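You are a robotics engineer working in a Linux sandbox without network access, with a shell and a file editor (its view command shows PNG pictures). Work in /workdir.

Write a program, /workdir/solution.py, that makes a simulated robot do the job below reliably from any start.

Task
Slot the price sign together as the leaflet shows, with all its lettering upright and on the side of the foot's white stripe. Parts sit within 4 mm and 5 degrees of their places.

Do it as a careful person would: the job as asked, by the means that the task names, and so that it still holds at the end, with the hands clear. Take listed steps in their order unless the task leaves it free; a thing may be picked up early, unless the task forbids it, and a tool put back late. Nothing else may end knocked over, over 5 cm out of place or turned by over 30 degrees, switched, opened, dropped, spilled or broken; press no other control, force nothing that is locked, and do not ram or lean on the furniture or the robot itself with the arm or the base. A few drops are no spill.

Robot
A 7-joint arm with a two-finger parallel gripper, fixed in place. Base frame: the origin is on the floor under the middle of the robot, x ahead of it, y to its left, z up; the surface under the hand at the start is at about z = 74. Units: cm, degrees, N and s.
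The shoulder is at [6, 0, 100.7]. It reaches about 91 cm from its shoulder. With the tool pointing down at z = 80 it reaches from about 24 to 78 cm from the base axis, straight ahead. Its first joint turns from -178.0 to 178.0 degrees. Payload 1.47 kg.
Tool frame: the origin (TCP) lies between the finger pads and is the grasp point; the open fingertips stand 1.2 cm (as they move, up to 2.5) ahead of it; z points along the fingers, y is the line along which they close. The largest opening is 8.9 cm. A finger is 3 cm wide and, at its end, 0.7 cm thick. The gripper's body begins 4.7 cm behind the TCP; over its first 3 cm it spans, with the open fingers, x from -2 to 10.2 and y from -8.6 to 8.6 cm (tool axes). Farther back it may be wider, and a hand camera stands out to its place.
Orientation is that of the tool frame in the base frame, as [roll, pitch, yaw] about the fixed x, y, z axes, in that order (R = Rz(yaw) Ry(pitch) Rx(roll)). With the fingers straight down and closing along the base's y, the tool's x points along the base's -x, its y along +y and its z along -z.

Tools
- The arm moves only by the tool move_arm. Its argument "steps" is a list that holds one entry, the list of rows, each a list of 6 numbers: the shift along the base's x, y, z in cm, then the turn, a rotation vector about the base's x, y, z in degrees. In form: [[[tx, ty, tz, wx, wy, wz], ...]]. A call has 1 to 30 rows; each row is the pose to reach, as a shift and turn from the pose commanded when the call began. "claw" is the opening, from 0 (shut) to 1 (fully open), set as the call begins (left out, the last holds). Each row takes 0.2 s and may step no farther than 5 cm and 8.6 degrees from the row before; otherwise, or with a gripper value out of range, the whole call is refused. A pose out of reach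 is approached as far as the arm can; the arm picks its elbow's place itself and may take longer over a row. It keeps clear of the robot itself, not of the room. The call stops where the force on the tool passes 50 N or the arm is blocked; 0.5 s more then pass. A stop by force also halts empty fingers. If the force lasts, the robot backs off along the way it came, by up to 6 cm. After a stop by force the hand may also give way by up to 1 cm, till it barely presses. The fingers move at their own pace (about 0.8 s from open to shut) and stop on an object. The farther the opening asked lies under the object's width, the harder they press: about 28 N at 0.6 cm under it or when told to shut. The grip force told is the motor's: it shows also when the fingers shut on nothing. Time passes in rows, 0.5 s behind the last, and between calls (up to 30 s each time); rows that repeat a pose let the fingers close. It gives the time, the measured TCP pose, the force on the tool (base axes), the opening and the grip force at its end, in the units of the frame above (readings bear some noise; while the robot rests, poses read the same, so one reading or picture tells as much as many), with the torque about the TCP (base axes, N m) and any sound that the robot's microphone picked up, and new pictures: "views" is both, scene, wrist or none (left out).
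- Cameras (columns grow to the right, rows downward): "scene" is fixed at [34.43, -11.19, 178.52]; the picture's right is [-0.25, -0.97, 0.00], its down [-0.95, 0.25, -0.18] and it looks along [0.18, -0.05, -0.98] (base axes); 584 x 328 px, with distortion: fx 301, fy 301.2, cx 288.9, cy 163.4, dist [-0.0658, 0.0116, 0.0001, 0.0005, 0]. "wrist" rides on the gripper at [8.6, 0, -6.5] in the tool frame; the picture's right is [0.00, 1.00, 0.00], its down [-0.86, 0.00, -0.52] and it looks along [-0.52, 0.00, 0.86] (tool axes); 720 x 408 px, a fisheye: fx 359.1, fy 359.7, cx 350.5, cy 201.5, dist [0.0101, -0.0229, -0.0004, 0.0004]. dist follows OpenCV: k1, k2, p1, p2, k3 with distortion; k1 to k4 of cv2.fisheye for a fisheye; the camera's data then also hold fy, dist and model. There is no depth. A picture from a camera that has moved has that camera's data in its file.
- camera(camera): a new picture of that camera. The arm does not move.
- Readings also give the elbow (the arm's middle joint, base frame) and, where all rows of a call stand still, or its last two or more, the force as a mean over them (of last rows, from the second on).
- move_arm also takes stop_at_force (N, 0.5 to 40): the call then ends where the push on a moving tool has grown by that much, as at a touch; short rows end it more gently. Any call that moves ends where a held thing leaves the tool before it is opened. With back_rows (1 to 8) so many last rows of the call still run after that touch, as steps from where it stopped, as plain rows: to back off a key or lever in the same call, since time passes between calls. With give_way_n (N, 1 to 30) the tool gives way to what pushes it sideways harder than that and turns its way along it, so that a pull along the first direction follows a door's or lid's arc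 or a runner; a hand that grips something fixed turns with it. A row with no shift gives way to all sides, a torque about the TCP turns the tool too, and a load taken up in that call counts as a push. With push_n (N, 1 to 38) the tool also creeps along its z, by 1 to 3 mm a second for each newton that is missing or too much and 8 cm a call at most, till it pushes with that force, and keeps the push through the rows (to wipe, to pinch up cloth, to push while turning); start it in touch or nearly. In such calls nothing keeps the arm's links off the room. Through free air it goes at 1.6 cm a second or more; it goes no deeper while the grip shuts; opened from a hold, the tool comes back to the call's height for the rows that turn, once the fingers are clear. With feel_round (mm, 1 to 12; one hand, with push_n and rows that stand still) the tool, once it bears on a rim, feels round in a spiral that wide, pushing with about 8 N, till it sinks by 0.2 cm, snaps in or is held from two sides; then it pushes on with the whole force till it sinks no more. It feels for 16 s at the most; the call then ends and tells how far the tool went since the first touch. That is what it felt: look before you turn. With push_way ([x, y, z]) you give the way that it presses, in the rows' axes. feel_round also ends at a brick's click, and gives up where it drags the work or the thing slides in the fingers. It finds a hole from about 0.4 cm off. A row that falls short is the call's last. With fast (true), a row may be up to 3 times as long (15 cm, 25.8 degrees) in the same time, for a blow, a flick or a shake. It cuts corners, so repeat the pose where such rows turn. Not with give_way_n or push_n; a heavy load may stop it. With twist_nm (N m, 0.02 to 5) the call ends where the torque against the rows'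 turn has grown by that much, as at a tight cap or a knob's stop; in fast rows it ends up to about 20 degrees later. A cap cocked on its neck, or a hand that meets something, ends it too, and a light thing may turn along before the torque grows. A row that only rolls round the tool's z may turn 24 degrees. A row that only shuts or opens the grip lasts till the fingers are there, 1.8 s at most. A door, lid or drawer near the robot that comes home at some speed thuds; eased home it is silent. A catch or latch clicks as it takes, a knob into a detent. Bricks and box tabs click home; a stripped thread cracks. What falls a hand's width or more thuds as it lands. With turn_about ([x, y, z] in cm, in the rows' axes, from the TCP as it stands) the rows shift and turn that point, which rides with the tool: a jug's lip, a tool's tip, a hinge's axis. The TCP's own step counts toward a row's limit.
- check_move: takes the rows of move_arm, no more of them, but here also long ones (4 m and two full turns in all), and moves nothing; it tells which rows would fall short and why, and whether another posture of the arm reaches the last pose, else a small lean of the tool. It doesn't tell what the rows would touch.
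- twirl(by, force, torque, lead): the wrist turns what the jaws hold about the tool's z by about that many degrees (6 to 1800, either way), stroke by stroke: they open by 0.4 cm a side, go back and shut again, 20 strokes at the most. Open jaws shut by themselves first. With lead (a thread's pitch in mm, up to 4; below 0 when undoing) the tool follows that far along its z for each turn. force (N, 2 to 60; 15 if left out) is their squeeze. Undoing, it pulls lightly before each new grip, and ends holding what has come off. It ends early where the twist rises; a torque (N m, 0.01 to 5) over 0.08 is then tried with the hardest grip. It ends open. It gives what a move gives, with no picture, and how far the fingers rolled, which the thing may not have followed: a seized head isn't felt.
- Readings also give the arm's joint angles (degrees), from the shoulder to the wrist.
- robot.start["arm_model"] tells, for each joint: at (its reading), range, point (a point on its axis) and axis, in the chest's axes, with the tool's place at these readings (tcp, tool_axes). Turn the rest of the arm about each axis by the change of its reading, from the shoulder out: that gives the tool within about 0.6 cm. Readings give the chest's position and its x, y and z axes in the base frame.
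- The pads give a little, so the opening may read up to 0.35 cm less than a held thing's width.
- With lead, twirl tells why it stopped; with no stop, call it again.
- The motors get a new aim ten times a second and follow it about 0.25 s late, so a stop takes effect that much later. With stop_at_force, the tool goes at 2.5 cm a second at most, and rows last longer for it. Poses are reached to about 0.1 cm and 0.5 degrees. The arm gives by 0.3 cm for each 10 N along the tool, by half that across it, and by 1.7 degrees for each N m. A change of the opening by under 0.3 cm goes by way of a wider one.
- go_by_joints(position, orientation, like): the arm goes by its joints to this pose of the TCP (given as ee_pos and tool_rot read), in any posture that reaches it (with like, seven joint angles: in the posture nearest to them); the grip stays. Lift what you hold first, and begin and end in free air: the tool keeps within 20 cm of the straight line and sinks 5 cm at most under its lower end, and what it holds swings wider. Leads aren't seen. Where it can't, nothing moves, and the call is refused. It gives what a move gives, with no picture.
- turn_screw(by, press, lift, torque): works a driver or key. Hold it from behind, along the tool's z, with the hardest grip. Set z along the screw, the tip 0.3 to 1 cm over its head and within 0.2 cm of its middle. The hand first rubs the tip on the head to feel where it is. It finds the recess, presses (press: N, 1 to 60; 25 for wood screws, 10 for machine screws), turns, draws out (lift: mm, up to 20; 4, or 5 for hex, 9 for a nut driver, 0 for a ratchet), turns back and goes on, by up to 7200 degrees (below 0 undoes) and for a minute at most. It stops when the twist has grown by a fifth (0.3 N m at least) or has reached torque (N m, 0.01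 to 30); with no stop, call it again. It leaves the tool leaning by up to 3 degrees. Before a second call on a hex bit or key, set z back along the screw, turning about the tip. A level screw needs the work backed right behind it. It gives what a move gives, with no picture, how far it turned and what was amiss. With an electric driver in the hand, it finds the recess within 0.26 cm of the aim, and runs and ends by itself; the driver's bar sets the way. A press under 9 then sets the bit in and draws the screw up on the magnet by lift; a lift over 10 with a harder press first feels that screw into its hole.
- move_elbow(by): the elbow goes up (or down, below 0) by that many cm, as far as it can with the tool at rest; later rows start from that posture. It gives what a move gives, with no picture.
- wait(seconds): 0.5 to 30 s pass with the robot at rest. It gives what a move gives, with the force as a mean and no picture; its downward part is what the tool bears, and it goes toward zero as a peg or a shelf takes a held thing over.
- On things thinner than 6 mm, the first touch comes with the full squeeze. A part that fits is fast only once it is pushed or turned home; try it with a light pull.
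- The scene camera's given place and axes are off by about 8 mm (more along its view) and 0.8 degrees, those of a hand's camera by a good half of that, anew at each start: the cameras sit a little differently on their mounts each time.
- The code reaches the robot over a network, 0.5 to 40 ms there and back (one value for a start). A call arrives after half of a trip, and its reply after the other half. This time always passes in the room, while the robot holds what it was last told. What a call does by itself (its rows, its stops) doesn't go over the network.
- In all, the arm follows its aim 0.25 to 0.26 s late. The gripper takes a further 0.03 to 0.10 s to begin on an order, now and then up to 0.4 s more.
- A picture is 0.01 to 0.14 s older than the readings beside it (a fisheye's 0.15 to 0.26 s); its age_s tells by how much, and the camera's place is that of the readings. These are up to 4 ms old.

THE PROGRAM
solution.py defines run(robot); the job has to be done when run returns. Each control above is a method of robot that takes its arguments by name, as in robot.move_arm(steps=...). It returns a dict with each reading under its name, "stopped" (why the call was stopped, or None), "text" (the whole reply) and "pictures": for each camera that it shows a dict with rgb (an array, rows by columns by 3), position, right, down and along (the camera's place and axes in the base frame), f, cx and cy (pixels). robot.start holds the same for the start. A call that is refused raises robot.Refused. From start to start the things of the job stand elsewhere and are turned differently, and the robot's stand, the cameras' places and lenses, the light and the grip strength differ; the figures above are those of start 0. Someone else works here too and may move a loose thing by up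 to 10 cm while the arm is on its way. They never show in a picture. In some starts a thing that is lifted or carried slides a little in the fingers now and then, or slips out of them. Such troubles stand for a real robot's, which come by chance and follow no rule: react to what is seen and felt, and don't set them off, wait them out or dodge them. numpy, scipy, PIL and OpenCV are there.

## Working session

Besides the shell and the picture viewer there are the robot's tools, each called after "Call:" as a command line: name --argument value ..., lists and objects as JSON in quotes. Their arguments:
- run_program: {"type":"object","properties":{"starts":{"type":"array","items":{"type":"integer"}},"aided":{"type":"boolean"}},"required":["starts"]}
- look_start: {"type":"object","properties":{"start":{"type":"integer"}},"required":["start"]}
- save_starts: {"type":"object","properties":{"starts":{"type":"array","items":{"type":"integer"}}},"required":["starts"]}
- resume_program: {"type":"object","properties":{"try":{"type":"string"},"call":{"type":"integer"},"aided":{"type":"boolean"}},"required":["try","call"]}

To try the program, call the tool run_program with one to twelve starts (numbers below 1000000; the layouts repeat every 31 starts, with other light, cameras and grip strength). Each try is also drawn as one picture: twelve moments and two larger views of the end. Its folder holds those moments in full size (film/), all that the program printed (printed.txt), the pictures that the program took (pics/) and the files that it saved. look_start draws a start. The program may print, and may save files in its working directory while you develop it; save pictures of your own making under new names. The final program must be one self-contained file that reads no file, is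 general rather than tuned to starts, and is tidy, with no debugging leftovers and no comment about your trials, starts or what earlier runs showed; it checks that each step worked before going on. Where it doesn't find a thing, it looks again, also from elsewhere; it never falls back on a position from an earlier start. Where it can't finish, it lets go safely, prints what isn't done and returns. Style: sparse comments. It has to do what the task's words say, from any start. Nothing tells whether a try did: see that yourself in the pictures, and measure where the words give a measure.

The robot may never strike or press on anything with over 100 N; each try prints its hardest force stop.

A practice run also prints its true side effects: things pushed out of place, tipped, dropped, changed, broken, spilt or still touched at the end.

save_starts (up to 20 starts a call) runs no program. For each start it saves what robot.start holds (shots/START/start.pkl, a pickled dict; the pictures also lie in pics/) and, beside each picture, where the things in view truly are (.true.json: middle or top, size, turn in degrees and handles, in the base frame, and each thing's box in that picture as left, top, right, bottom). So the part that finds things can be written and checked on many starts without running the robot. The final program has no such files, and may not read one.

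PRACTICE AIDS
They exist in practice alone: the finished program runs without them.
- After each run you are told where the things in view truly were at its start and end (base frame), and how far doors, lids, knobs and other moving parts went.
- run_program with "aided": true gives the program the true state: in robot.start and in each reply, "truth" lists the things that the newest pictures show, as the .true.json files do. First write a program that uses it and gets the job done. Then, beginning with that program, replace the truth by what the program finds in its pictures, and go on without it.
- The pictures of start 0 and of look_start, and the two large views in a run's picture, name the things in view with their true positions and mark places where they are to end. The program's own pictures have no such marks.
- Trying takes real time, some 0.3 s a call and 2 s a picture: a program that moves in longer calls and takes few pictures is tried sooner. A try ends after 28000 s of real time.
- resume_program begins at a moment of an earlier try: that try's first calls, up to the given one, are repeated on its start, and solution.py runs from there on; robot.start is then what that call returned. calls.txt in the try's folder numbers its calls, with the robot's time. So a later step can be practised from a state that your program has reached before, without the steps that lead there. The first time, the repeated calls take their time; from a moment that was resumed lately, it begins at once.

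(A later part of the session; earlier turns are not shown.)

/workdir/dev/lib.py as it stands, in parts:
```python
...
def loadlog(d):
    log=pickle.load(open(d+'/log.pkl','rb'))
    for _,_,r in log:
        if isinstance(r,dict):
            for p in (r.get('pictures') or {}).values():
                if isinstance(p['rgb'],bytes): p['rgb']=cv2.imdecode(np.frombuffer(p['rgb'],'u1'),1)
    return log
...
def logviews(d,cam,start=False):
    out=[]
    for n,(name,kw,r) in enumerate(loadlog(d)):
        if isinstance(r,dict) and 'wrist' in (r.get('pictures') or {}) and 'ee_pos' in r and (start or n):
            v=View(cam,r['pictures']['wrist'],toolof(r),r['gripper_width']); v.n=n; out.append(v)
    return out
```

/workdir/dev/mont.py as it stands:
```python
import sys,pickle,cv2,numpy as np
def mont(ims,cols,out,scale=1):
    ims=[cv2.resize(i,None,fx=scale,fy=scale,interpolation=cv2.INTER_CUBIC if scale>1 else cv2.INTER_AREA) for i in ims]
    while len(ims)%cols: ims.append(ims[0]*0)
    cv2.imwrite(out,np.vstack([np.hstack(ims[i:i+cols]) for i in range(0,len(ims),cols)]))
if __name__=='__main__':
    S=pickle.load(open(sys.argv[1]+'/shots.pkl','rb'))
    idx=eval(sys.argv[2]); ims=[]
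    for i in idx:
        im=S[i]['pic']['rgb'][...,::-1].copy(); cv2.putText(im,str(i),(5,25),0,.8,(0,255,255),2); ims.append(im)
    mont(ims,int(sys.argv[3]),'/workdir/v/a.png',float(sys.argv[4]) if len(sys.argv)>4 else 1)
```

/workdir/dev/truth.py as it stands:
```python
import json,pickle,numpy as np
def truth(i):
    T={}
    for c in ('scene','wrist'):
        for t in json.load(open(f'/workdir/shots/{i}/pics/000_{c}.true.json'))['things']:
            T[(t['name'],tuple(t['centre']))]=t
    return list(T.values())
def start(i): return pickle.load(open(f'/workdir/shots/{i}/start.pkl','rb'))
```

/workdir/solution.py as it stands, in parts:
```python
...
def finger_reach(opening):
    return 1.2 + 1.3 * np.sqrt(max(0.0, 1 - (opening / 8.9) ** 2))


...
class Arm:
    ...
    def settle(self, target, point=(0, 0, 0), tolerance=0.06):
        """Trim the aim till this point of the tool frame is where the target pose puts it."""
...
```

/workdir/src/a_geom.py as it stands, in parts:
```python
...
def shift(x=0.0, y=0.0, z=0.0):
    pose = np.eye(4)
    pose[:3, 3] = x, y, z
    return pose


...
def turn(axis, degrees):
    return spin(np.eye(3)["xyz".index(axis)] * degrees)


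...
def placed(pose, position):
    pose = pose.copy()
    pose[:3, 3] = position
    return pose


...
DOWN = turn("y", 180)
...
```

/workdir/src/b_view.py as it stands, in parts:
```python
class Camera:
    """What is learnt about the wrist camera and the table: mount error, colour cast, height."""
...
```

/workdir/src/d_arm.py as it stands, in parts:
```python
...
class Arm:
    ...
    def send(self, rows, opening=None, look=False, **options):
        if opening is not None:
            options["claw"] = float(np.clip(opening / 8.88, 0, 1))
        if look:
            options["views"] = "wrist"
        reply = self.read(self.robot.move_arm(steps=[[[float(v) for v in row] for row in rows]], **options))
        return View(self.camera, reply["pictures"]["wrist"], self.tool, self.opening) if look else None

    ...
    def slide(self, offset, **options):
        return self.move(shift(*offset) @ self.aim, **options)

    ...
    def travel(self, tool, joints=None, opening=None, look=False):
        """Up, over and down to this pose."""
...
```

```bash
cd /workdir && cat > dev/rec.py <<'EOF'


class _Rec:
    def __init__(s, robot):
        import time
        s.r = robot; s.start = robot.start; s.Refused = robot.Refused; s.log = [('start', {}, robot.start)]; s.t0 = time.time()
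    def __getattr__(s, name):
        def call(**kw):
            try:
                r = getattr(s.r, name)(**kw)
            except s.Refused as e:
                s.log.append((name, kw, str(e))); note('   #', name, 'REFUSED', e); raise
            s.log.append((name, kw, r))
            if 'ee_pos' in r:
                snd = [l for l in r['text'].split('\n') if l.startswith(('sound', 'heard', 'micro'))]
                note('   #%d %.1f' % (len(s.log) - 1, r['clock']), name[:4], r['ee_pos'], r['tool_rot'], [int(v) for v in r['joint angles']], 'F', r.get('mean force', r['force']), 'w', r['gripper_width'], 'PIC' if r.get('pictures') else '', (r['stopped'] or '')[:120], snd or '')
            return r
        return call
    def save(s):
        import pickle, time
        for _, _, r in s.log:
            if isinstance(r, dict):
                for p in (r.get('pictures') or {}).values():
                    if isinstance(p['rgb'], np.ndarray): p['rgb'] = cv2.imencode('.png', p['rgb'])[1].tobytes()
        pickle.dump(s.log, open('log.pkl', 'wb'))
        open('trace.txt', 'w').write('\n'.join(_notes) + '\n')
        print('calls', len(s.log), 'real', round(time.time() - s.t0), 'cpu', round(time.process_time()))


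_notes = []
_run = run
_print = print


def note(*a):
    _notes.append(' '.join(str(x) for x in a))


def print(*a):
    note('>>', *a); _print(*a)


def run(robot):
    np.set_printoptions(precision=2, suppress=True, linewidth=200)
    rec = _Rec(robot)
    try:
        _run(rec)
    finally:
        rec.save()
EOF
cat > dev/e2.py <<'EOF'


def run(robot):
    cam = Camera(); arm = Arm(robot, cam)
    foot = shift(FX, FY, 75.4) @ turn("z", FYAW)
    tool = placed(turn("z", 180 - 15) @ turn("y", 15) @ DOWN, [FX - 0.4, FY, 80.5])
    arm.travel(tool, opening=8.9, look=True)
    arm.slide((0, 0, -3), guard=3)
    for n in (10, 20):
        arm.send([np.zeros(6)] * 5, push_n=n, push_way=[0, 0, -1])
        arm.aim = arm.tool
        r = arm.send([[-0.7 * k, 0, 0, 0, 0, 0] for k in range(1, 7)], push_n=n, push_way=[0, 0, -1], look=True)
        arm.aim = arm.tool
        print(n, arm.tool[:3, 3], arm.force)
    arm.slide((0, 0, 15), look=True)
EOF
python3 -c "
import sys; sys.path.insert(0,'dev')
from truth import truth
for s in (2,15,16,18,19,20,21,24):
    print(s,[(t['name'][:6],t['centre'][:2],t['yaw']) for t in truth(s) if t['name'] in('sign foot','header rail','name slat rest','price slat rest','grooved upright')])
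"
```

```text
2 [('sign f', [70.8, -19.1], 89.0), ('groove', [62.1, -41.4], -90.0), ('groove', [56.3, -46.5], -95.0), ('groove', [58.0, -56.2], -83.0), ('header', [54.6, -23.1], 106.0), ('name s', [54.9, 4.3], -70.0), ('price ', [74.2, 2.6], -102.0)]
15 [('sign f', [72.4, -7.3], 88.0), ('groove', [53.3, -27.2], -82.0), ('groove', [60.9, -35.8], -81.0), ('groove', [60.6, -44.9], -113.0), ('header', [49.9, -6.9], 119.0), ('name s', [57.0, 20.4], -86.0), ('price ', [75.5, 13.8], -90.0)]
16 [('sign f', [69.5, -19.6], 70.0), ('groove', [65.3, -40.0], -89.0), ('groove', [53.8, -44.7], -89.0), ('groove', [48.0, -51.6], -98.0), ('header', [48.2, -22.4], -80.0), ('name s', [44.6, 2.4], -62.0)]
18 [('sign f', [66.7, -21.2], -77.0), ('groove', [47.0, -33.6], -57.0), ('groove', [53.2, -44.4], -84.0), ('groove', [65.4, -52.4], -74.0), ('header', [41.4, -15.5], 162.0)]
19 [('sign f', [72.1, -7.9], 76.0), ('groove', [52.9, -27.0], -74.0), ('groove', [55.3, -35.9], -98.0), ('groove', [62.4, -43.5], -103.0), ('header', [43.5, -12.1], -3.0), ('name s', [51.5, 15.6], -53.0)]
20 [('sign f', [68.4, -18.9], -80.0), ('groove', [50.3, -37.4], -119.0), ('groove', [61.0, -46.8], -93.0), ('groove', [51.2, -53.8], -99.0), ('header', [41.0, -23.1], 24.0), ('name s', [52.4, -1.3], -89.0)]
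21 [('sign f', [73.8, -17.9], -94.0), ('groove', [65.5, -40.2], -88.0), ('groove', [59.6, -46.7], -89.0), ('groove', [67.2, -52.4], -84.0), ('header', [47.7, -26.0], 41.0)]
24 [('sign f', [68.2, -18.1], -87.0), ('groove', [52.9, -29.4], -120.0), ('groove', [52.9, -42.1], -89.0), ('groove', [57.2, -50.3], -72.0), ('header', [41.1, -13.0], 154.0)]
```

```bash
cd /workdir && (cat src/[a-d]*.py; echo "FX, FY, FYAW = 72.4, -7.3, 88"; cat dev/e2.py dev/rec.py) > solution.py
```

```text
(no output)
```

Call:
run_program --starts '[15]'

```text
start 15: the program ran to its end; ended at 18 s after 11 calls; force stops 0; side effects: none; picture: runs/011_start15/film.png
truly, at the start (base frame, cm): sign foot middle [72.4, -7.3, 75.4], turned 88.0 degrees; grooved upright middle [53.3, -27.2, 75.1], turned -82.0 degrees; grooved upright middle [60.9, -35.8, 75.1], turned -81.0 degrees; grooved upright middle [60.6, -44.9, 75.1], turned -113.0 degrees; blue name slat middle [62.5, 20.8, 76.9], turned -86.0 degrees; red name slat middle [51.5, 20.0, 76.9], turned -86.0 degrees; yellow name slat middle [57.0, 20.4, 76.9], turned -86.0 degrees; blue price slat middle [75.5, 13.8, 76.9], turned -90.0 degrees; red price slat middle [81.0, 13.9, 76.9], turned -90.0 degrees; yellow price slat middle [70.0, 13.8, 76.9], turned -90.0 degrees; header rail middle [49.9, -6.9, 76.2], turned 119.0 degrees; name slat rest middle [57.0, 20.4, 74.8], turned -86.0 degrees; price slat rest middle [75.5, 13.8, 74.8], turned -90.0 degrees; red line plug middle [50.0, 33.4, 74.8], turned -18.0 degrees
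truly, at the end (base frame, cm): sign foot middle [71.6, -7.5, 75.4], turned 89.0 degrees; grooved upright middle [53.3, -27.2, 75.1], turned -82.0 degrees; grooved upright middle [60.9, -35.8, 75.1], turned -81.0 degrees; grooved upright middle [60.6, -44.9, 75.1], turned -113.0 degrees; blue name slat middle [62.5, 20.8, 76.9], turned -86.0 degrees; red name slat middle [51.5, 20.0, 76.9], turned -86.0 degrees; yellow name slat middle [57.0, 20.4, 76.9], turned -86.0 degrees; blue price slat middle [75.5, 13.8, 76.9], turned -90.0 degrees; red price slat middle [81.0, 13.9, 76.9], turned -90.0 degrees; yellow price slat middle [70.0, 13.8, 76.9], turned -90.0 degrees; header rail middle [49.9, -6.9, 76.2], turned 119.0 degrees; price slat rest middle [75.5, 13.8, 74.8], turned -90.0 degrees; plastic cup middle [91.5, 4.0, 80.4], turned 90.0 degrees; name slat rest middle [57.0, 20.4, 74.8], turned -86.0 degrees; price sign leaflet middle [92.1, -24.4, 87.3], turned -91.0 degrees; plastic cup middle [91.3, 11.7, 80.4], turned 130.0 degrees
10 [68.58 -7.48 78.3 ] [ 7.7 -0.5  7.8]
20 [64.63 -7.28 77.43] [ 5.6  0.3 13.6]
calls 12 real 28 cpu 2
```

```bash
cd /workdir && cat runs/011_start15/trace.txt; cd dev; python3 -c "
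from lib import *
L=loadlog('../runs/011_start15')
print(L[-2][2]['text'][:900])
V=logviews('../runs/011_start15',Camera())
mont([np.clip(v.rgb,0,255).astype('u1')[...,::-1] for v in V],2,'../v/a.png',.7)"
```

```text
   #1 1.6 go_b [47.68, -7.92, 99.64] [168.5, -16.7, -140.6] [60, 45, -94, 100, 31, 100, 101] F [0.5, 0.4, -0.6] w 8.89   
   #2 2.9 go_b [51.86, -11.7, 100.06] [158.8, -9.9, -98.8] [40, 32, -66, 87, 14, 97, 72] F [-0.3, -0.6, 0.1] w 8.89   
   #3 4.3 go_b [61.53, -11.74, 99.21] [168.1, -2.4, -56.6] [18, 28, -36, 78, 6, 83, 40] F [-0.1, 0.2, 0.5] w 8.89   
   #4 5.7 go_b [72.03, -7.24, 97.52] [179.8, -14.7, -15.0] [-3, 27, -2, 83, -1, 54, 10] F [0.4, -0.1, 0.5] w 8.89   
   #5 7.6 move [72.2, -7.3, 80.41] [179.9, -14.8, -15.2] [-3, 39, -2, 93, -1, 32, 10] F [0.23, 0.1, -0.23] w 8.89 PIC  
   #6 9.3 move [72.13, -7.39, 78.36] [-180.0, -14.8, -15.2] [-3, 41, -2, 93, -1, 30, 10] F [-0.1, -0.2, 1.3] w 8.89  stopped in row 1: the force on the tool changed by as much as was asked; the commanded pose now lies on the row's line,  
   #7 10.8 move [72.15, -7.38, 78.35] [-180.0, -14.8, -15.1] [-3, 41, -2, 93, -1, 30, 10] F [-5.6, 0.58, 8.96] w 8.92   
   #8 12.6 move [68.58, -7.48, 78.3] [-179.0, -16.2, -16.1] [-4, 35, -2, 105, 0, 23, 10] F [7.7, -0.5, 7.8] w 8.88 PIC  
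>> 10 [68.58 -7.48 78.3 ] [ 7.7 -0.5  7.8]
   #9 14.1 move [68.77, -7.13, 78.09] [-178.6, -16.3, -15.7] [-4, 35, -1, 105, 0, 22, 10] F [3.78, 1.93, 16.81] w 8.99   
   #10 15.8 move [64.63, -7.28, 77.43] [-178.6, -16.6, -15.8] [-4, 30, -2, 116, 0, 16, 9] F [5.6, 0.3, 13.6] w 8.99 PIC  
>> 20 [64.63 -7.28 77.43] [ 5.6  0.3 13.6]
   #11 17.6 move [63.54, -7.47, 91.1] [180.0, -15.0, -15.1] [-3, 14, -3, 112, -2, 37, 9] F [-0.47, 0.06, 0.05] w 8.88 PIC  
clock: 15.8
ee_pos: [64.63, -7.28, 77.43]
tool_rot: [-178.6, -16.6, -15.8]
force: [5.6, 0.3, 13.6]
wrist_torque: [0.57, -0.36, -0.22]
gripper_width: 8.99
finger_force: 2.1
joint angles: [-4.9, 30.7, -2.1, 116.0, -0.6, 16.7, 9.7]
elbow: [25.4, -1.99, 123.36]
joints allow a turn about the tool's z of: [210.0, -230.0]
chest position: [-0.04, 0.0, 100.7]
chest axes: [[1.0, 0.0, 0.0002], [0.0, 1.0, 0.0], [-0.0002, 0.0, 1.0]]
```

View /workdir/v/a.png

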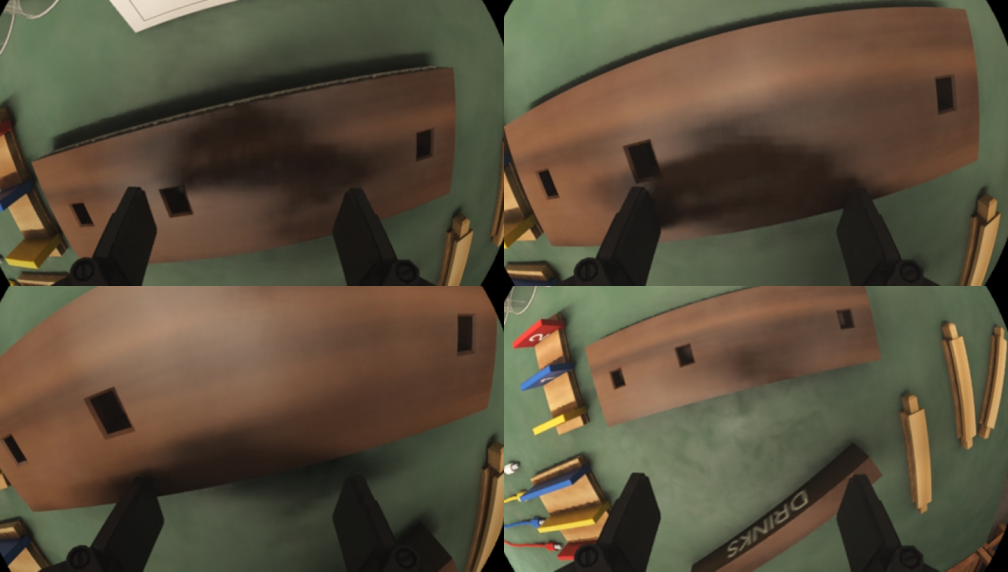

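```bash
cd /workdir && cat > dev/e2.py <<'EOF'


def run(robot):
    cam = Camera(); arm = Arm(robot, cam)
    foot = shift(FX + .05, FY - .05, 75.45) @ turn("z", FYAW)
    tool = foot @ shift(7.75, 0, 1.4) @ turn("z", -90 + 180) @ turn("y", 45) @ DOWN @ shift(1.5, 0, -finger_reach(6.7))
    arm.travel(shift(z=1.5) @ tool, opening=6.7, look=True)
    arm.settle(shift(z=1.5) @ tool)
    arm.slide((0, 0, -3), guard=4, look=True)
    print(tool[:3, 3], arm.tool[:3, 3])
    for k in range(4):
        arm.slide((-3, 0, 0), guard=25, look=True, pace=1)
        print(arm.tool[:3, 3], arm.force)
    arm.slide((0, 0, 15), look=True)
EOF
(cat src/[a-d]*.py; echo "FX, FY, FYAW = 72.4, -7.3, 88"; cat dev/e2.py dev/rec.py) > solution.py
```

```text
(no output)
```

Call:
run_program --starts '[15]'

```text
start 15: the program ran to its end; ended at 20 s after 11 calls; force stops 0; side effects: none; picture: runs/012_start15/film.png
truly, at the start (base frame, cm): sign foot middle [72.4, -7.3, 75.4], turned 88.0 degrees; grooved upright middle [53.3, -27.2, 75.1], turned -82.0 degrees; grooved upright middle [60.9, -35.8, 75.1], turned -81.0 degrees; grooved upright middle [60.6, -44.9, 75.1], turned -113.0 degrees; blue name slat middle [62.5, 20.8, 76.9], turned -86.0 degrees; red name slat middle [51.5, 20.0, 76.9], turned -86.0 degrees; yellow name slat middle [57.0, 20.4, 76.9], turned -86.0 degrees; blue price slat middle [75.5, 13.8, 76.9], turned -90.0 degrees; red price slat middle [81.0, 13.9, 76.9], turned -90.0 degrees; yellow price slat middle [70.0, 13.8, 76.9], turned -90.0 degrees; header rail middle [49.9, -6.9, 76.2], turned 119.0 degrees; name slat rest middle [57.0, 20.4, 74.8], turned -86.0 degrees; price slat rest middle [75.5, 13.8, 74.8], turned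 -90.0 degrees; red line plug middle [50.0, 33.4, 74.8], turned -18.0 degrees
truly, at the end (base frame, cm): sign foot middle [61.4, -7.4, 75.4], turned 97.0 degrees; grooved upright middle [53.3, -27.2, 75.1], turned -82.0 degrees; grooved upright middle [60.9, -35.8, 75.1], turned -81.0 degrees; grooved upright middle [60.6, -44.9, 75.1], turned -113.0 degrees; blue name slat middle [62.5, 20.8, 76.9], turned -86.0 degrees; red name slat middle [51.5, 20.0, 76.9], turned -86.0 degrees; yellow name slat middle [57.0, 20.4, 76.9], turned -86.0 degrees; blue price slat middle [75.5, 13.8, 76.9], turned -90.0 degrees; red price slat middle [81.0, 13.9, 76.9], turned -90.0 degrees; yellow price slat middle [70.0, 13.8, 76.9], turned -90.0 degrees; header rail middle [49.9, -6.9, 76.2], turned 119.0 degrees; name slat rest middle [57.0, 20.4, 74.8], turned -86.0 degrees; price slat rest middle [75.5, 13.8, 74.8], turned -90.0 degrees; plastic cup middle [91.5, 4.0, 80.4], turned 90.0 degrees; plastic cup middle [91.3, 11.7, 80.4], turned 130.0 degrees; yellow line plug middle [60.8, 33.4, 74.8], turned -18.0 degrees
[72.33  0.41 79.36] [72.22  0.41 78.43]
[69.39  0.37 78.7 ] [ 3.52 -0.91  2.1 ]
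[66.33  0.39 78.72] [ 2.4  -0.27  4.07]
[63.48  0.33 78.78] [4.03 0.28 4.83]
[60.58  0.27 78.77] [ 4.14 -0.69  6.33]
calls 12 real 30 cpu 2
```

```bash
cd /workdir && cat runs/012_start15/trace.txt | cut -c1-190; cd dev; python3 -c "
from lib import *
V=logviews('../runs/012_start15',Camera())
mont([np.clip(v.rgb,0,255).astype('u1')[...,::-1] for v in (V[0],V[1],V[-2],V[-1])],2,'../v/a.png',.7)"
```

```text
   #1 1.9 go_b [51.53, -15.93, 99.1] [173.2, -14.6, -98.3] [58, 23, -81, 106, 7, 73, 74] F [0.5, 0.3, -0.5] w 8.89   
   #2 3.4 go_b [63.72, -11.54, 98.71] [-178.8, -20.1, -49.5] [33, 14, -45, 105, -2, 47, 41] F [-0.2, -0.4, 0.2] w 8.89   
   #3 5.0 go_b [72.3, 0.38, 97.72] [179.9, -44.8, -1.9] [7, 16, -7, 116, -2, 2, 5] F [-0.3, 0.1, 0.1] w 8.89   
   #4 6.9 move [72.52, 0.39, 80.82] [179.9, -44.9, -2.1] [6, 38, -6, 116, -1, -19, 6] F [-0.26, -0.05, 0.03] w 6.7 PIC  
   #5 7.9 move [72.34, 0.41, 80.81] [179.9, -44.9, -2.1] [6, 37, -6, 117, -1, -19, 6] F [-0.6, 0.4, -0.1] w 6.7   
   #6 9.8 move [72.22, 0.41, 78.43] [179.9, -44.9, -2.1] [6, 41, -6, 116, -1, -22, 6] F [0.4, 0.0, 1.1] w 6.7 PIC stopped in row 2: the force on the tool changed by as much as was asked; the
>> [72.33  0.41 79.36] [72.22  0.41 78.43]
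   #7 12.0 move [69.39, 0.37, 78.7] [179.7, -45.3, -1.7] [7, 38, -7, 123, 0, -26, 6] F [3.52, -0.91, 2.1] w 6.7 PIC  
>> [69.39  0.37 78.7 ] [ 3.52 -0.91  2.1 ]
   #8 14.1 move [66.33, 0.39, 78.72] [179.7, -45.3, -1.7] [7, 35, -7, 130, 0, -30, 5] F [2.4, -0.27, 4.07] w 6.73 PIC  
>> [66.33  0.39 78.72] [ 2.4  -0.27  4.07]
   #9 16.3 move [63.48, 0.33, 78.78] [179.5, -45.5, -1.4] [8, 32, -7, 136, 0, -33, 5] F [4.03, 0.28, 4.83] w 6.69 PIC  
>> [63.48  0.33 78.78] [4.03 0.28 4.83]
   #10 18.4 move [60.58, 0.27, 78.77] [179.3, -45.6, -1.3] [9, 30, -7, 142, 0, -37, 4] F [4.14, -0.69, 6.33] w 6.71 PIC  
>> [60.58  0.27 78.77] [ 4.14 -0.69  6.33]
   #11 20.2 move [60.16, 0.43, 93.45] [-179.9, -45.0, -2.2] [31, 2, -24, 143, 31, -11, -23] F [-0.24, -0.6, 0.4] w 6.69 PIC  
```

View /workdir/v/a.png

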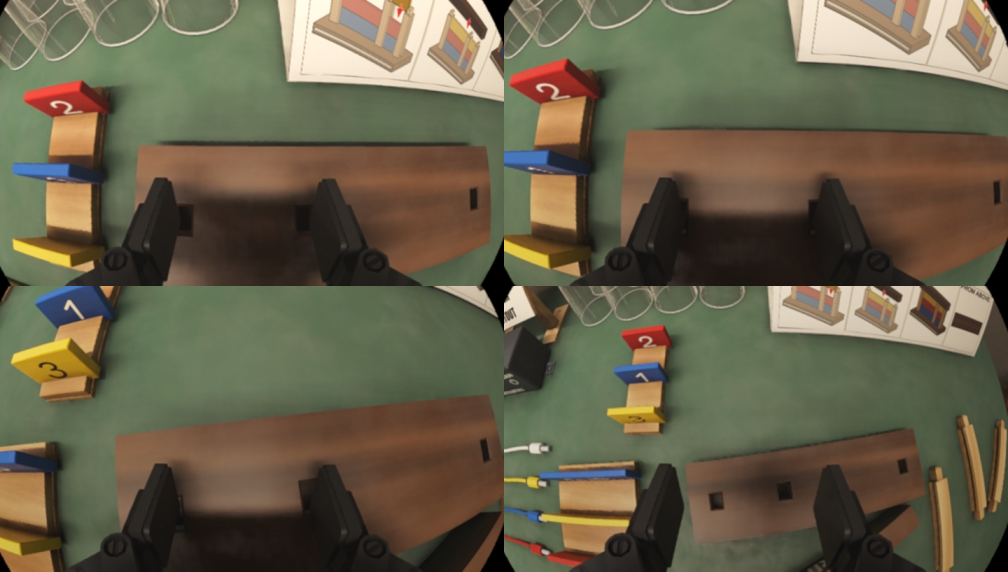

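```bash
cd /workdir
ls runs/009_start0 runs/008_start0; cut -c1-170 runs/009_start0/printed.txt | head -70
```

```text
runs/008_start0:
calls.txt
film
film.png
pics
printed.txt
solution.py

runs/009_start0:
calls.txt
film
film.png
pics
printed.txt
shots.pkl
solution.py
grip [58.24, -30.54, 108.1] [-178.7, 44.0, 171.9] q [ 12  -1 -44 116  34  27 130] F [-0.3, 0.2, -0.1] T [0.0, -0.03, -0.01] w 5.05 0.0 None 110.2
jump [-63.  23.   4.  85.  46.  67. -93.] [50.04, -46.98, 105.02] [-179.8, -44.8, 16.0] q [-63  23   3  84  46  68 -92] F [-0.4, 0.2, -0.3] T [-0.01, -0.03, 0.03] w 5.05 
go [ 56.2  -56.35  80.95] [56.12, -56.53, 81.08] [179.9, -45.2, 15.8] q [ -61   65    5   53   47   59 -100] F [0.0, 0.6, 0.1] T [-0.04, -0.02, 0.01] w 5.05 0.1 None 120.
go [ 56.2  -56.35  76.95] [56.22, -56.28, 76.85] [179.9, -45.2, 16.3] q [ -61   70    6   51   47   57 -102] F [0.6, 0.2, -0.1] T [0.03, -0.02, 0.01] w 5.05 0.1 None 123.
go [ 56.2  -56.35  76.95] [56.22, -56.26, 76.98] [179.9, -45.2, 16.3] q [ -61   69    6   51   47   57 -102] F [-0.1, 0.1, 0.2] T [0.0, -0.04, -0.02] w 5.05 0.1 None 124.
go [ 56.2  -56.35  76.95] [56.21, -56.38, 76.86] [179.9, -45.2, 16.3] q [ -62   70    6   51   47   57 -102] F [-0.4, 0.4, 0.5] T [0.0, 0.02, -0.01] w 5.05 0.1 None 125.1
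    err [ 0.01 -0.03 -0.09] [-0.01 -0.21  0.23]
grip [56.21, -56.38, 76.88] [179.9, -45.2, 16.3] q [ -61   70    6   51   47   57 -102] F [0.4, -0.3, 0.6] T [-0.01, -0.02, 0.0] w 2.39 27.9 None 126.7
go [ 56.21 -56.38  80.88] [56.25, -56.35, 80.97] [179.5, -44.9, 16.1] q [ -61   64    5   54   47   58 -100] F [-0.5, -0.7, 0.3] T [-0.02, 0.02, -0.03] w 2.39 27.6 None 1
go [ 50. -47. 107.] [49.92, -47.04, 106.95] [-179.6, -45.1, 16.0] q [-64  23   4  82  45  70 -90] F [-0.1, -0.1, -0.3] T [-0.01, 0.06, 0.01] w 2.39 28.1 None 130.8
jump [  79.   -5.  -86.  119.  -16.   16. -167.] [66.91, -8.65, 107.85] [179.8, 45.0, 170.6] q [  79   -5  -87  119  -17   16 -166] F [-0.2, -0.5, 0.3] T [0.02, -0.01, 0.
go [66.9  -8.61 90.85] [66.91, -8.54, 90.83] [-179.7, 45.1, 171.6] q [ 135  -22 -149  117  -96    3  -97] F [-0.9, 0.3, -1.1] T [0.01, -0.03, 0.01] w 2.39 28.1 None 138.4
go [66.88 -8.58 90.04] [66.97, -8.55, 90.07] [-179.7, 45.1, 171.5] q [ 135  -23 -149  116 -100    4  -93] F [-0.4, 0.4, -0.5] T [0.03, 0.04, 0.01] w 2.39 28.2 None 139.3
go [66.88 -8.57 90.04] [66.81, -8.63, 90.06] [-179.6, 45.1, 171.6] q [ 132  -23 -145  116 -101    4  -94] F [-0.6, 0.4, -0.7] T [0.0, -0.01, -0.01] w 2.39 28.4 None 140.2
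go [66.89 -8.56 90.04] [66.85, -8.52, 90.0] [-179.7, 45.1, 171.6] q [ 132  -23 -145  116 -101    5  -94] F [0.5, 0.5, -0.6] T [0.01, 0.01, 0.03] w 2.39 27.7 None 141.2
    err [-0.03  0.06 -0.04] [-0.22 -0.07  0.44]
go [66.85 -8.53 87.5 ] [66.85, -8.53, 87.75] [-179.8, 45.2, 171.5] q [ 130  -27 -143  115 -111    7  -85] F [-1.3, 1.1, 3.9] T [0.08, 0.13, 0.01] w 2.39 27.7 None 144.5
grip [66.87, -8.54, 87.76] [-179.8, 45.1, 171.5] q [ 131  -27 -143  115 -111    7  -86] F [-1.0, -0.1, -0.2] T [0.0, 0.02, -0.01] w 4.55 0.0 None 146.5
go [61.98 -7.76 92.71] [62.08, -7.77, 92.45] [-179.8, 45.0, 170.9] q [ 126  -12 -142  126  -99    0  -92] F [-1.0, -1.0, -0.4] T [-0.01, -0.02, 0.03] w 4.55 0.1 None 147.
go [ 62.11  -7.78 108.  ] [62.03, -7.75, 107.76] [179.7, 44.8, 170.6] q [  58  -21  -63  126  -47   23 -144] F [1.2, 0.3, -0.3] T [0.01, 0.0, -0.01] w 4.55 0.0 None 151.1
grip [62.03, -7.75, 107.76] [179.7, 44.8, 170.6] q [  58  -21  -63  127  -47   23 -144] F [-0.7, -1.0, 0.2] T [-0.03, 0.0, -0.02] w 2.64 0.2 None 152.7
jump [  1.  -6.   2. 112.   0.  74.  79.] [50.68, 1.68, 103.96] [-179.8, 0.0, -77.0] q [  5  -6  -2 112   0  74  79] F [-0.2, -0.9, 0.8] T [-0.01, -0.06, -0.02] w 2.64 0.
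go [50.66  1.7  85.9 ] [50.66, 1.67, 85.91] [180.0, 0.0, -76.8] q [  4   4  -2 131   0  45  79] F [0.5, 1.3, 0.0] T [-0.02, 0.02, -0.02] w 2.64 0.0 None 161.7
go [50.66  1.7  80.  ] [50.81, 1.77, 80.0] [179.9, 0.0, -77.4] q [  0  12   2 133  -1  35  80] F [-0.1, -0.7, 0.2] T [-0.05, 0.01, -0.04] w 2.64 0.0 None 166.4
go [50.66  1.7  80.  ] [50.64, 1.67, 80.01] [180.0, 0.0, -77.4] q [  0  12   2 133  -1  35  80] F [0.0, -0.5, 0.2] T [0.01, 0.02, 0.01] w 2.64 0.2 None 167.3
    err [-0.02 -0.03  0.01] [-0.   0.  -0.4]
grip [50.63, 1.67, 80.0] [179.9, 0.0, -77.3] q [  0  12   2 133  -1  35  80] F [-0.4, -0.6, 0.4] T [-0.01, -0.01, 0.01] w 0.8 27.4 None 168.8
go [50.63  1.67 83.  ] [50.53, 1.66, 82.94] [-180.0, 0.0, -76.9] q [  0   8   2 133   0  40  79] F [0.2, -0.3, 0.0] T [0.04, 0.04, -0.02] w 0.8 28.3 None 171.6
go [ 50.53   1.66 104.  ] [50.47, 1.66, 104.15] [179.9, 0.1, -76.9] q [  0  -7   2 112   0  75  79] F [0.9, 0.3, 0.4] T [-0.01, 0.01, -0.01] w 0.8 27.8 None 173.3
go [ 67.47 -16.57  98.95] [67.49, -16.5, 98.94] [-179.9, 0.1, -99.0] q [-11  35  -7  65   4  80  82] F [0.7, -0.1, -0.8] T [-0.01, 0.01, 0.0] w 0.8 27.7 None 175.4
go [ 67.47 -16.57  98.55] [67.45, -16.61, 98.61] [180.0, 0.1, -98.9] q [-11  35  -7  66   4  80  82] F [0.7, -0.7, 0.0] T [0.01, 0.02, -0.02] w 0.8 27.7 None 176.3
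    err [-0.02 -0.04  0.06] [ 0.1  -0.02  0.15]
go [ 67.46 -16.6   95.04] [67.48, -16.61, 94.88] [180.0, 0.1, -98.9] q [-11  35  -7  72   4  74  82] F [0.4, -0.1, 0.1] T [-0.01, 0.04, -0.01] w 0.8 28.1 None 179.3
go [ 67.48 -16.61  82.88] [67.5, -16.56, 85.19] [180.0, -0.1, -99.0] q [-10  39  -7  81   5  60  81] F [0.3, 0.7, 0.9] T [0.01, 0.02, -0.03] w 0.8 28.1 stopped in row 3: 
go [ 67.5  -16.56  85.49] [67.48, -16.59, 85.52] [180.0, -0.1, -99.0] q [-10  39  -7  81   5  61  81] F [-0.4, 0.1, -0.1] T [0.06, 0.01, -0.06] w 0.8 28.2 None 184.9
grip [67.53, -16.59, 85.52] [180.0, -0.1, -99.0] q [-10  39  -7  80   5  61  81] F [0.3, 0.0, -0.2] T [-0.03, 0.05, 0.03] w 1.98 0.0 None 187.3
    ['mean force: [-0.34, 0.04, 0.11]']
[[67.4, -16.4, 79.1]]
go [ 67.53 -16.59  99.  ] [67.42, -16.71, 98.87] [179.9, -0.1, -99.0] q [-10  35  -8  65   4  80  82] F [0.8, 0.2, -1.3] T [0.03, 0.01, -0.01] w 1.98 0.0 None 189.7
go [ 60.   -16.71 104.  ] [60.08, -16.62, 104.1] [-179.9, -0.1, -99.0] q [-10  18  -9  82   3  80  80] F [-0.6, 0.1, 0.7] T [0.04, 0.0, -0.04] w 1.98 0.0 None 190.9
grip [60.08, -16.64, 104.11] [-180.0, -0.1, -99.5] q [-10  18  -9  82   3  80  81] F [-0.1, -0.1, 0.9] T [-0.01, 0.03, 0.0] w 2.61 0.0 None 192.3
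jump [11. 13. -3. 88.  1. 78. 76.] [59.97, 8.27, 104.0] [-179.9, 0.1, -67.9] q [10 13 -2 88  1 78 76] F [0.1, 1.4, -0.3] T [-0.06, -0.03, 0.03] w 2.61 0.0 None 193.7
go [63.96  8.1  85.9 ] [64.1, 7.93, 85.91] [-180.0, -0.1, -68.1] q [10 28 -2 97  1 55 75] F [-0.1, -0.1, 0.5] T [0.06, 0.0, 0.01] w 2.61 0.0 None 195.2
go [63.96  8.1  80.  ] [63.96, 8.08, 79.99] [-180.0, -0.1, -68.1] q [ 10  33  -2 100   2  47  75] F [1.4, -0.2, -0.3] T [0.01, 0.02, 0.01] w 2.61 0.0 None 199.2
    err [ 0.   -0.02 -0.01] [-0.09 -0.04 -0.1 ]
grip [63.96, 8.08, 79.99] [-180.0, -0.1, -68.1] q [ 10  33  -2 100   2  47  75] F [0.0, 0.0, -0.1] T [0.0, 0.03, 0.01] w 0.82 27.5 None 200.7
go [63.95  8.08 82.99] [63.86, 8.03, 82.98] [-180.0, -0.1, -68.1] q [10 30 -2 99  2 51 75] F [0.3, -0.6, -0.4] T [0.03, 0.02, -0.05] w 0.82 27.6 None 203.5
go [ 60.     8.03 104.  ] [60.04, 8.2, 104.03] [179.9, 0.2, -67.8] q [11 14 -3 88  1 79 76] F [0.2, 0.1, -0.6] T [0.02, 0.0, 0.0] w 0.82 27.9 None 205.3
go [ 65.66 -27.92  98.94] [65.66, -27.97, 98.97] [-179.8, 0.1, -99.2] q [-17  42 -16  54  11  85  70] F [1.3, -0.6, -0.2] T [0.04, -0.02, 0.02] w 0.82 27.8 None 208.6
go [ 65.65 -27.93  98.54] [65.64, -28.03, 98.43] [-179.8, 0.1, -99.1] q [-17  42 -16  55  11  84  69] F [0.2, -0.7, 0.1] T [-0.02, 0.01, 0.03] w 0.82 27.8 None 210.3
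go [ 65.65 -27.93  98.54] [65.67, -27.91, 98.64] [-179.8, 0.1, -99.1] q [-17  42 -16  55  11  84  69] F [-0.8, -0.7, -0.6] T [0.01, 0.0, 0.02] w 0.82 28.1 None 211.2
    err [0.02 0.02 0.1 ] [ 0.07 -0.21 -0.05]
go [ 65.66 -27.92  95.01] [65.64, -27.87, 95.03] [-179.8, 0.1, -99.1] q [-16  41 -16  62  11  78  69] F [-0.6, 0.2, 0.0] T [-0.02, 0.0, 0.01] w 0.82 27.4 None 214.2
go [ 65.64 -27.87  83.03] [65.64, -27.85, 86.14] [-179.8, 0.0, -99.1] q [-15  44 -15  72  12  65  68] F [-0.2, 0.3, 1.5] T [-0.03, 0.02, 0.01] w 0.82 28.8 stopped in row 
go [ 65.64 -27.85  86.44] [65.61, -27.86, 86.33] [-179.8, 0.1, -99.1] q [-15  44 -15  72  12  65  68] F [0.0, 0.0, 0.7] T [0.01, -0.01, -0.05] w 0.82 27.7 None 219.4
grip [65.63, -27.84, 86.43] [-179.8, 0.1, -99.1] q [-15  44 -15  72  12  66  68] F [0.7, 0.2, 0.9] T [-0.01, -0.02, 0.0] w 1.97 0.1 None 221.8
    ['mean force: [0.21, 0.14, 0.35]']
[[65.6, -27.8, 79.1]]
go [ 65.63 -27.84  99.  ] [65.7, -27.92, 98.95] [179.9, 0.0, -99.1] q [-17  43 -16  53  11  86  70] F [-0.1, 0.4, 0.6] T [0.0, -0.01, 0.02] w 1.97 0.1 None 224.3
go [ 60.   -27.92 104.  ] [59.89, -27.82, 103.77] [179.9, 0.1, -99.1] q [-16  29 -18  68   8  85  67] F [0.0, 0.1, -0.7] T [-0.05, 0.02, -0.03] w 1.97 0.0 None 225.2
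grip [59.95, -27.87, 103.96] [179.8, 0.1, -99.1] q [-16  29 -18  67   8  85  67] F [-0.4, 0.0, 0.7] T [0.0, 0.01, -0.03] w 2.61 0.1 None 226.6
jump [ -6. -27.   4. 131.   2.  77.  74.] [39.98, -0.87, 103.97] [-180.0, -0.3, -77.2] q [ -6 -27   4 131   2  76  74] F [-0.6, 1.0, -0.1] T [-0.03, -0.03, -0.01] w 2.61 
go [39.96 -0.9  85.9 ] [39.99, -0.96, 86.0] [179.8, 0.3, -76.7] q [ -6 -15   5 152   2  44  73] F [0.0, 0.2, -0.2] T [0.0, -0.01, -0.01] w 2.61 0.1 None 230.3
go [39.96 -0.9  80.  ] [39.98, -0.89, 80.02] [180.0, 0.3, -76.8] q [ -6  -6   5 155   2  30  74] F [0.2, -0.1, 0.6] T [0.02, 0.04, 0.0] w 2.61 0.0 None 234.2
    err [0.02 0.01 0.02] [0.29 0.07 0.2 ]
grip [39.98, -0.89, 79.99] [180.0, 0.3, -76.8] q [ -6  -5   5 155   2  30  74] F [0.7, -0.1, -0.6] T [-0.02, 0.02, 0.0] w 0.79 28.1 None 235.8
go [39.98 -0.89 82.99] [39.93, -0.88, 83.0] [179.9, -0.2, -77.3] q [ -6 -11   5 154   1  37  75] F [0.7, -1.0, -0.8] T [0.0, 0.0, 0.03] w 0.79 27.9 None 238.5
go [ 39.93  -0.88 104.  ] [39.88, -0.92, 103.87] [179.8, -0.1, -76.8] q [ -7 -27   4 131   2  76  73] F [0.0, 0.3, -0.5] T [0.03, 0.02, -0.03] w 0.79 27.9 None 240.2
go [ 67.48 -16.53  98.94] [67.55, -16.6, 99.02] [-179.6, -0.1, -99.1] q [-14  34  -2  66   1  80  83] F [0.0, 0.2, -0.4] T [0.02, -0.01, 0.03] w 0.79 27.9 None 242.9
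go [ 67.46 -16.52  98.54] [67.43, -16.46, 98.5] [-179.6, -0.1, -99.1] q [-14  34  -2  67   1  79  84] F [-0.9, -0.5, -0.4] T [-0.02, 0.0, 0.0] w 0.79 28.0 None 243.8
```

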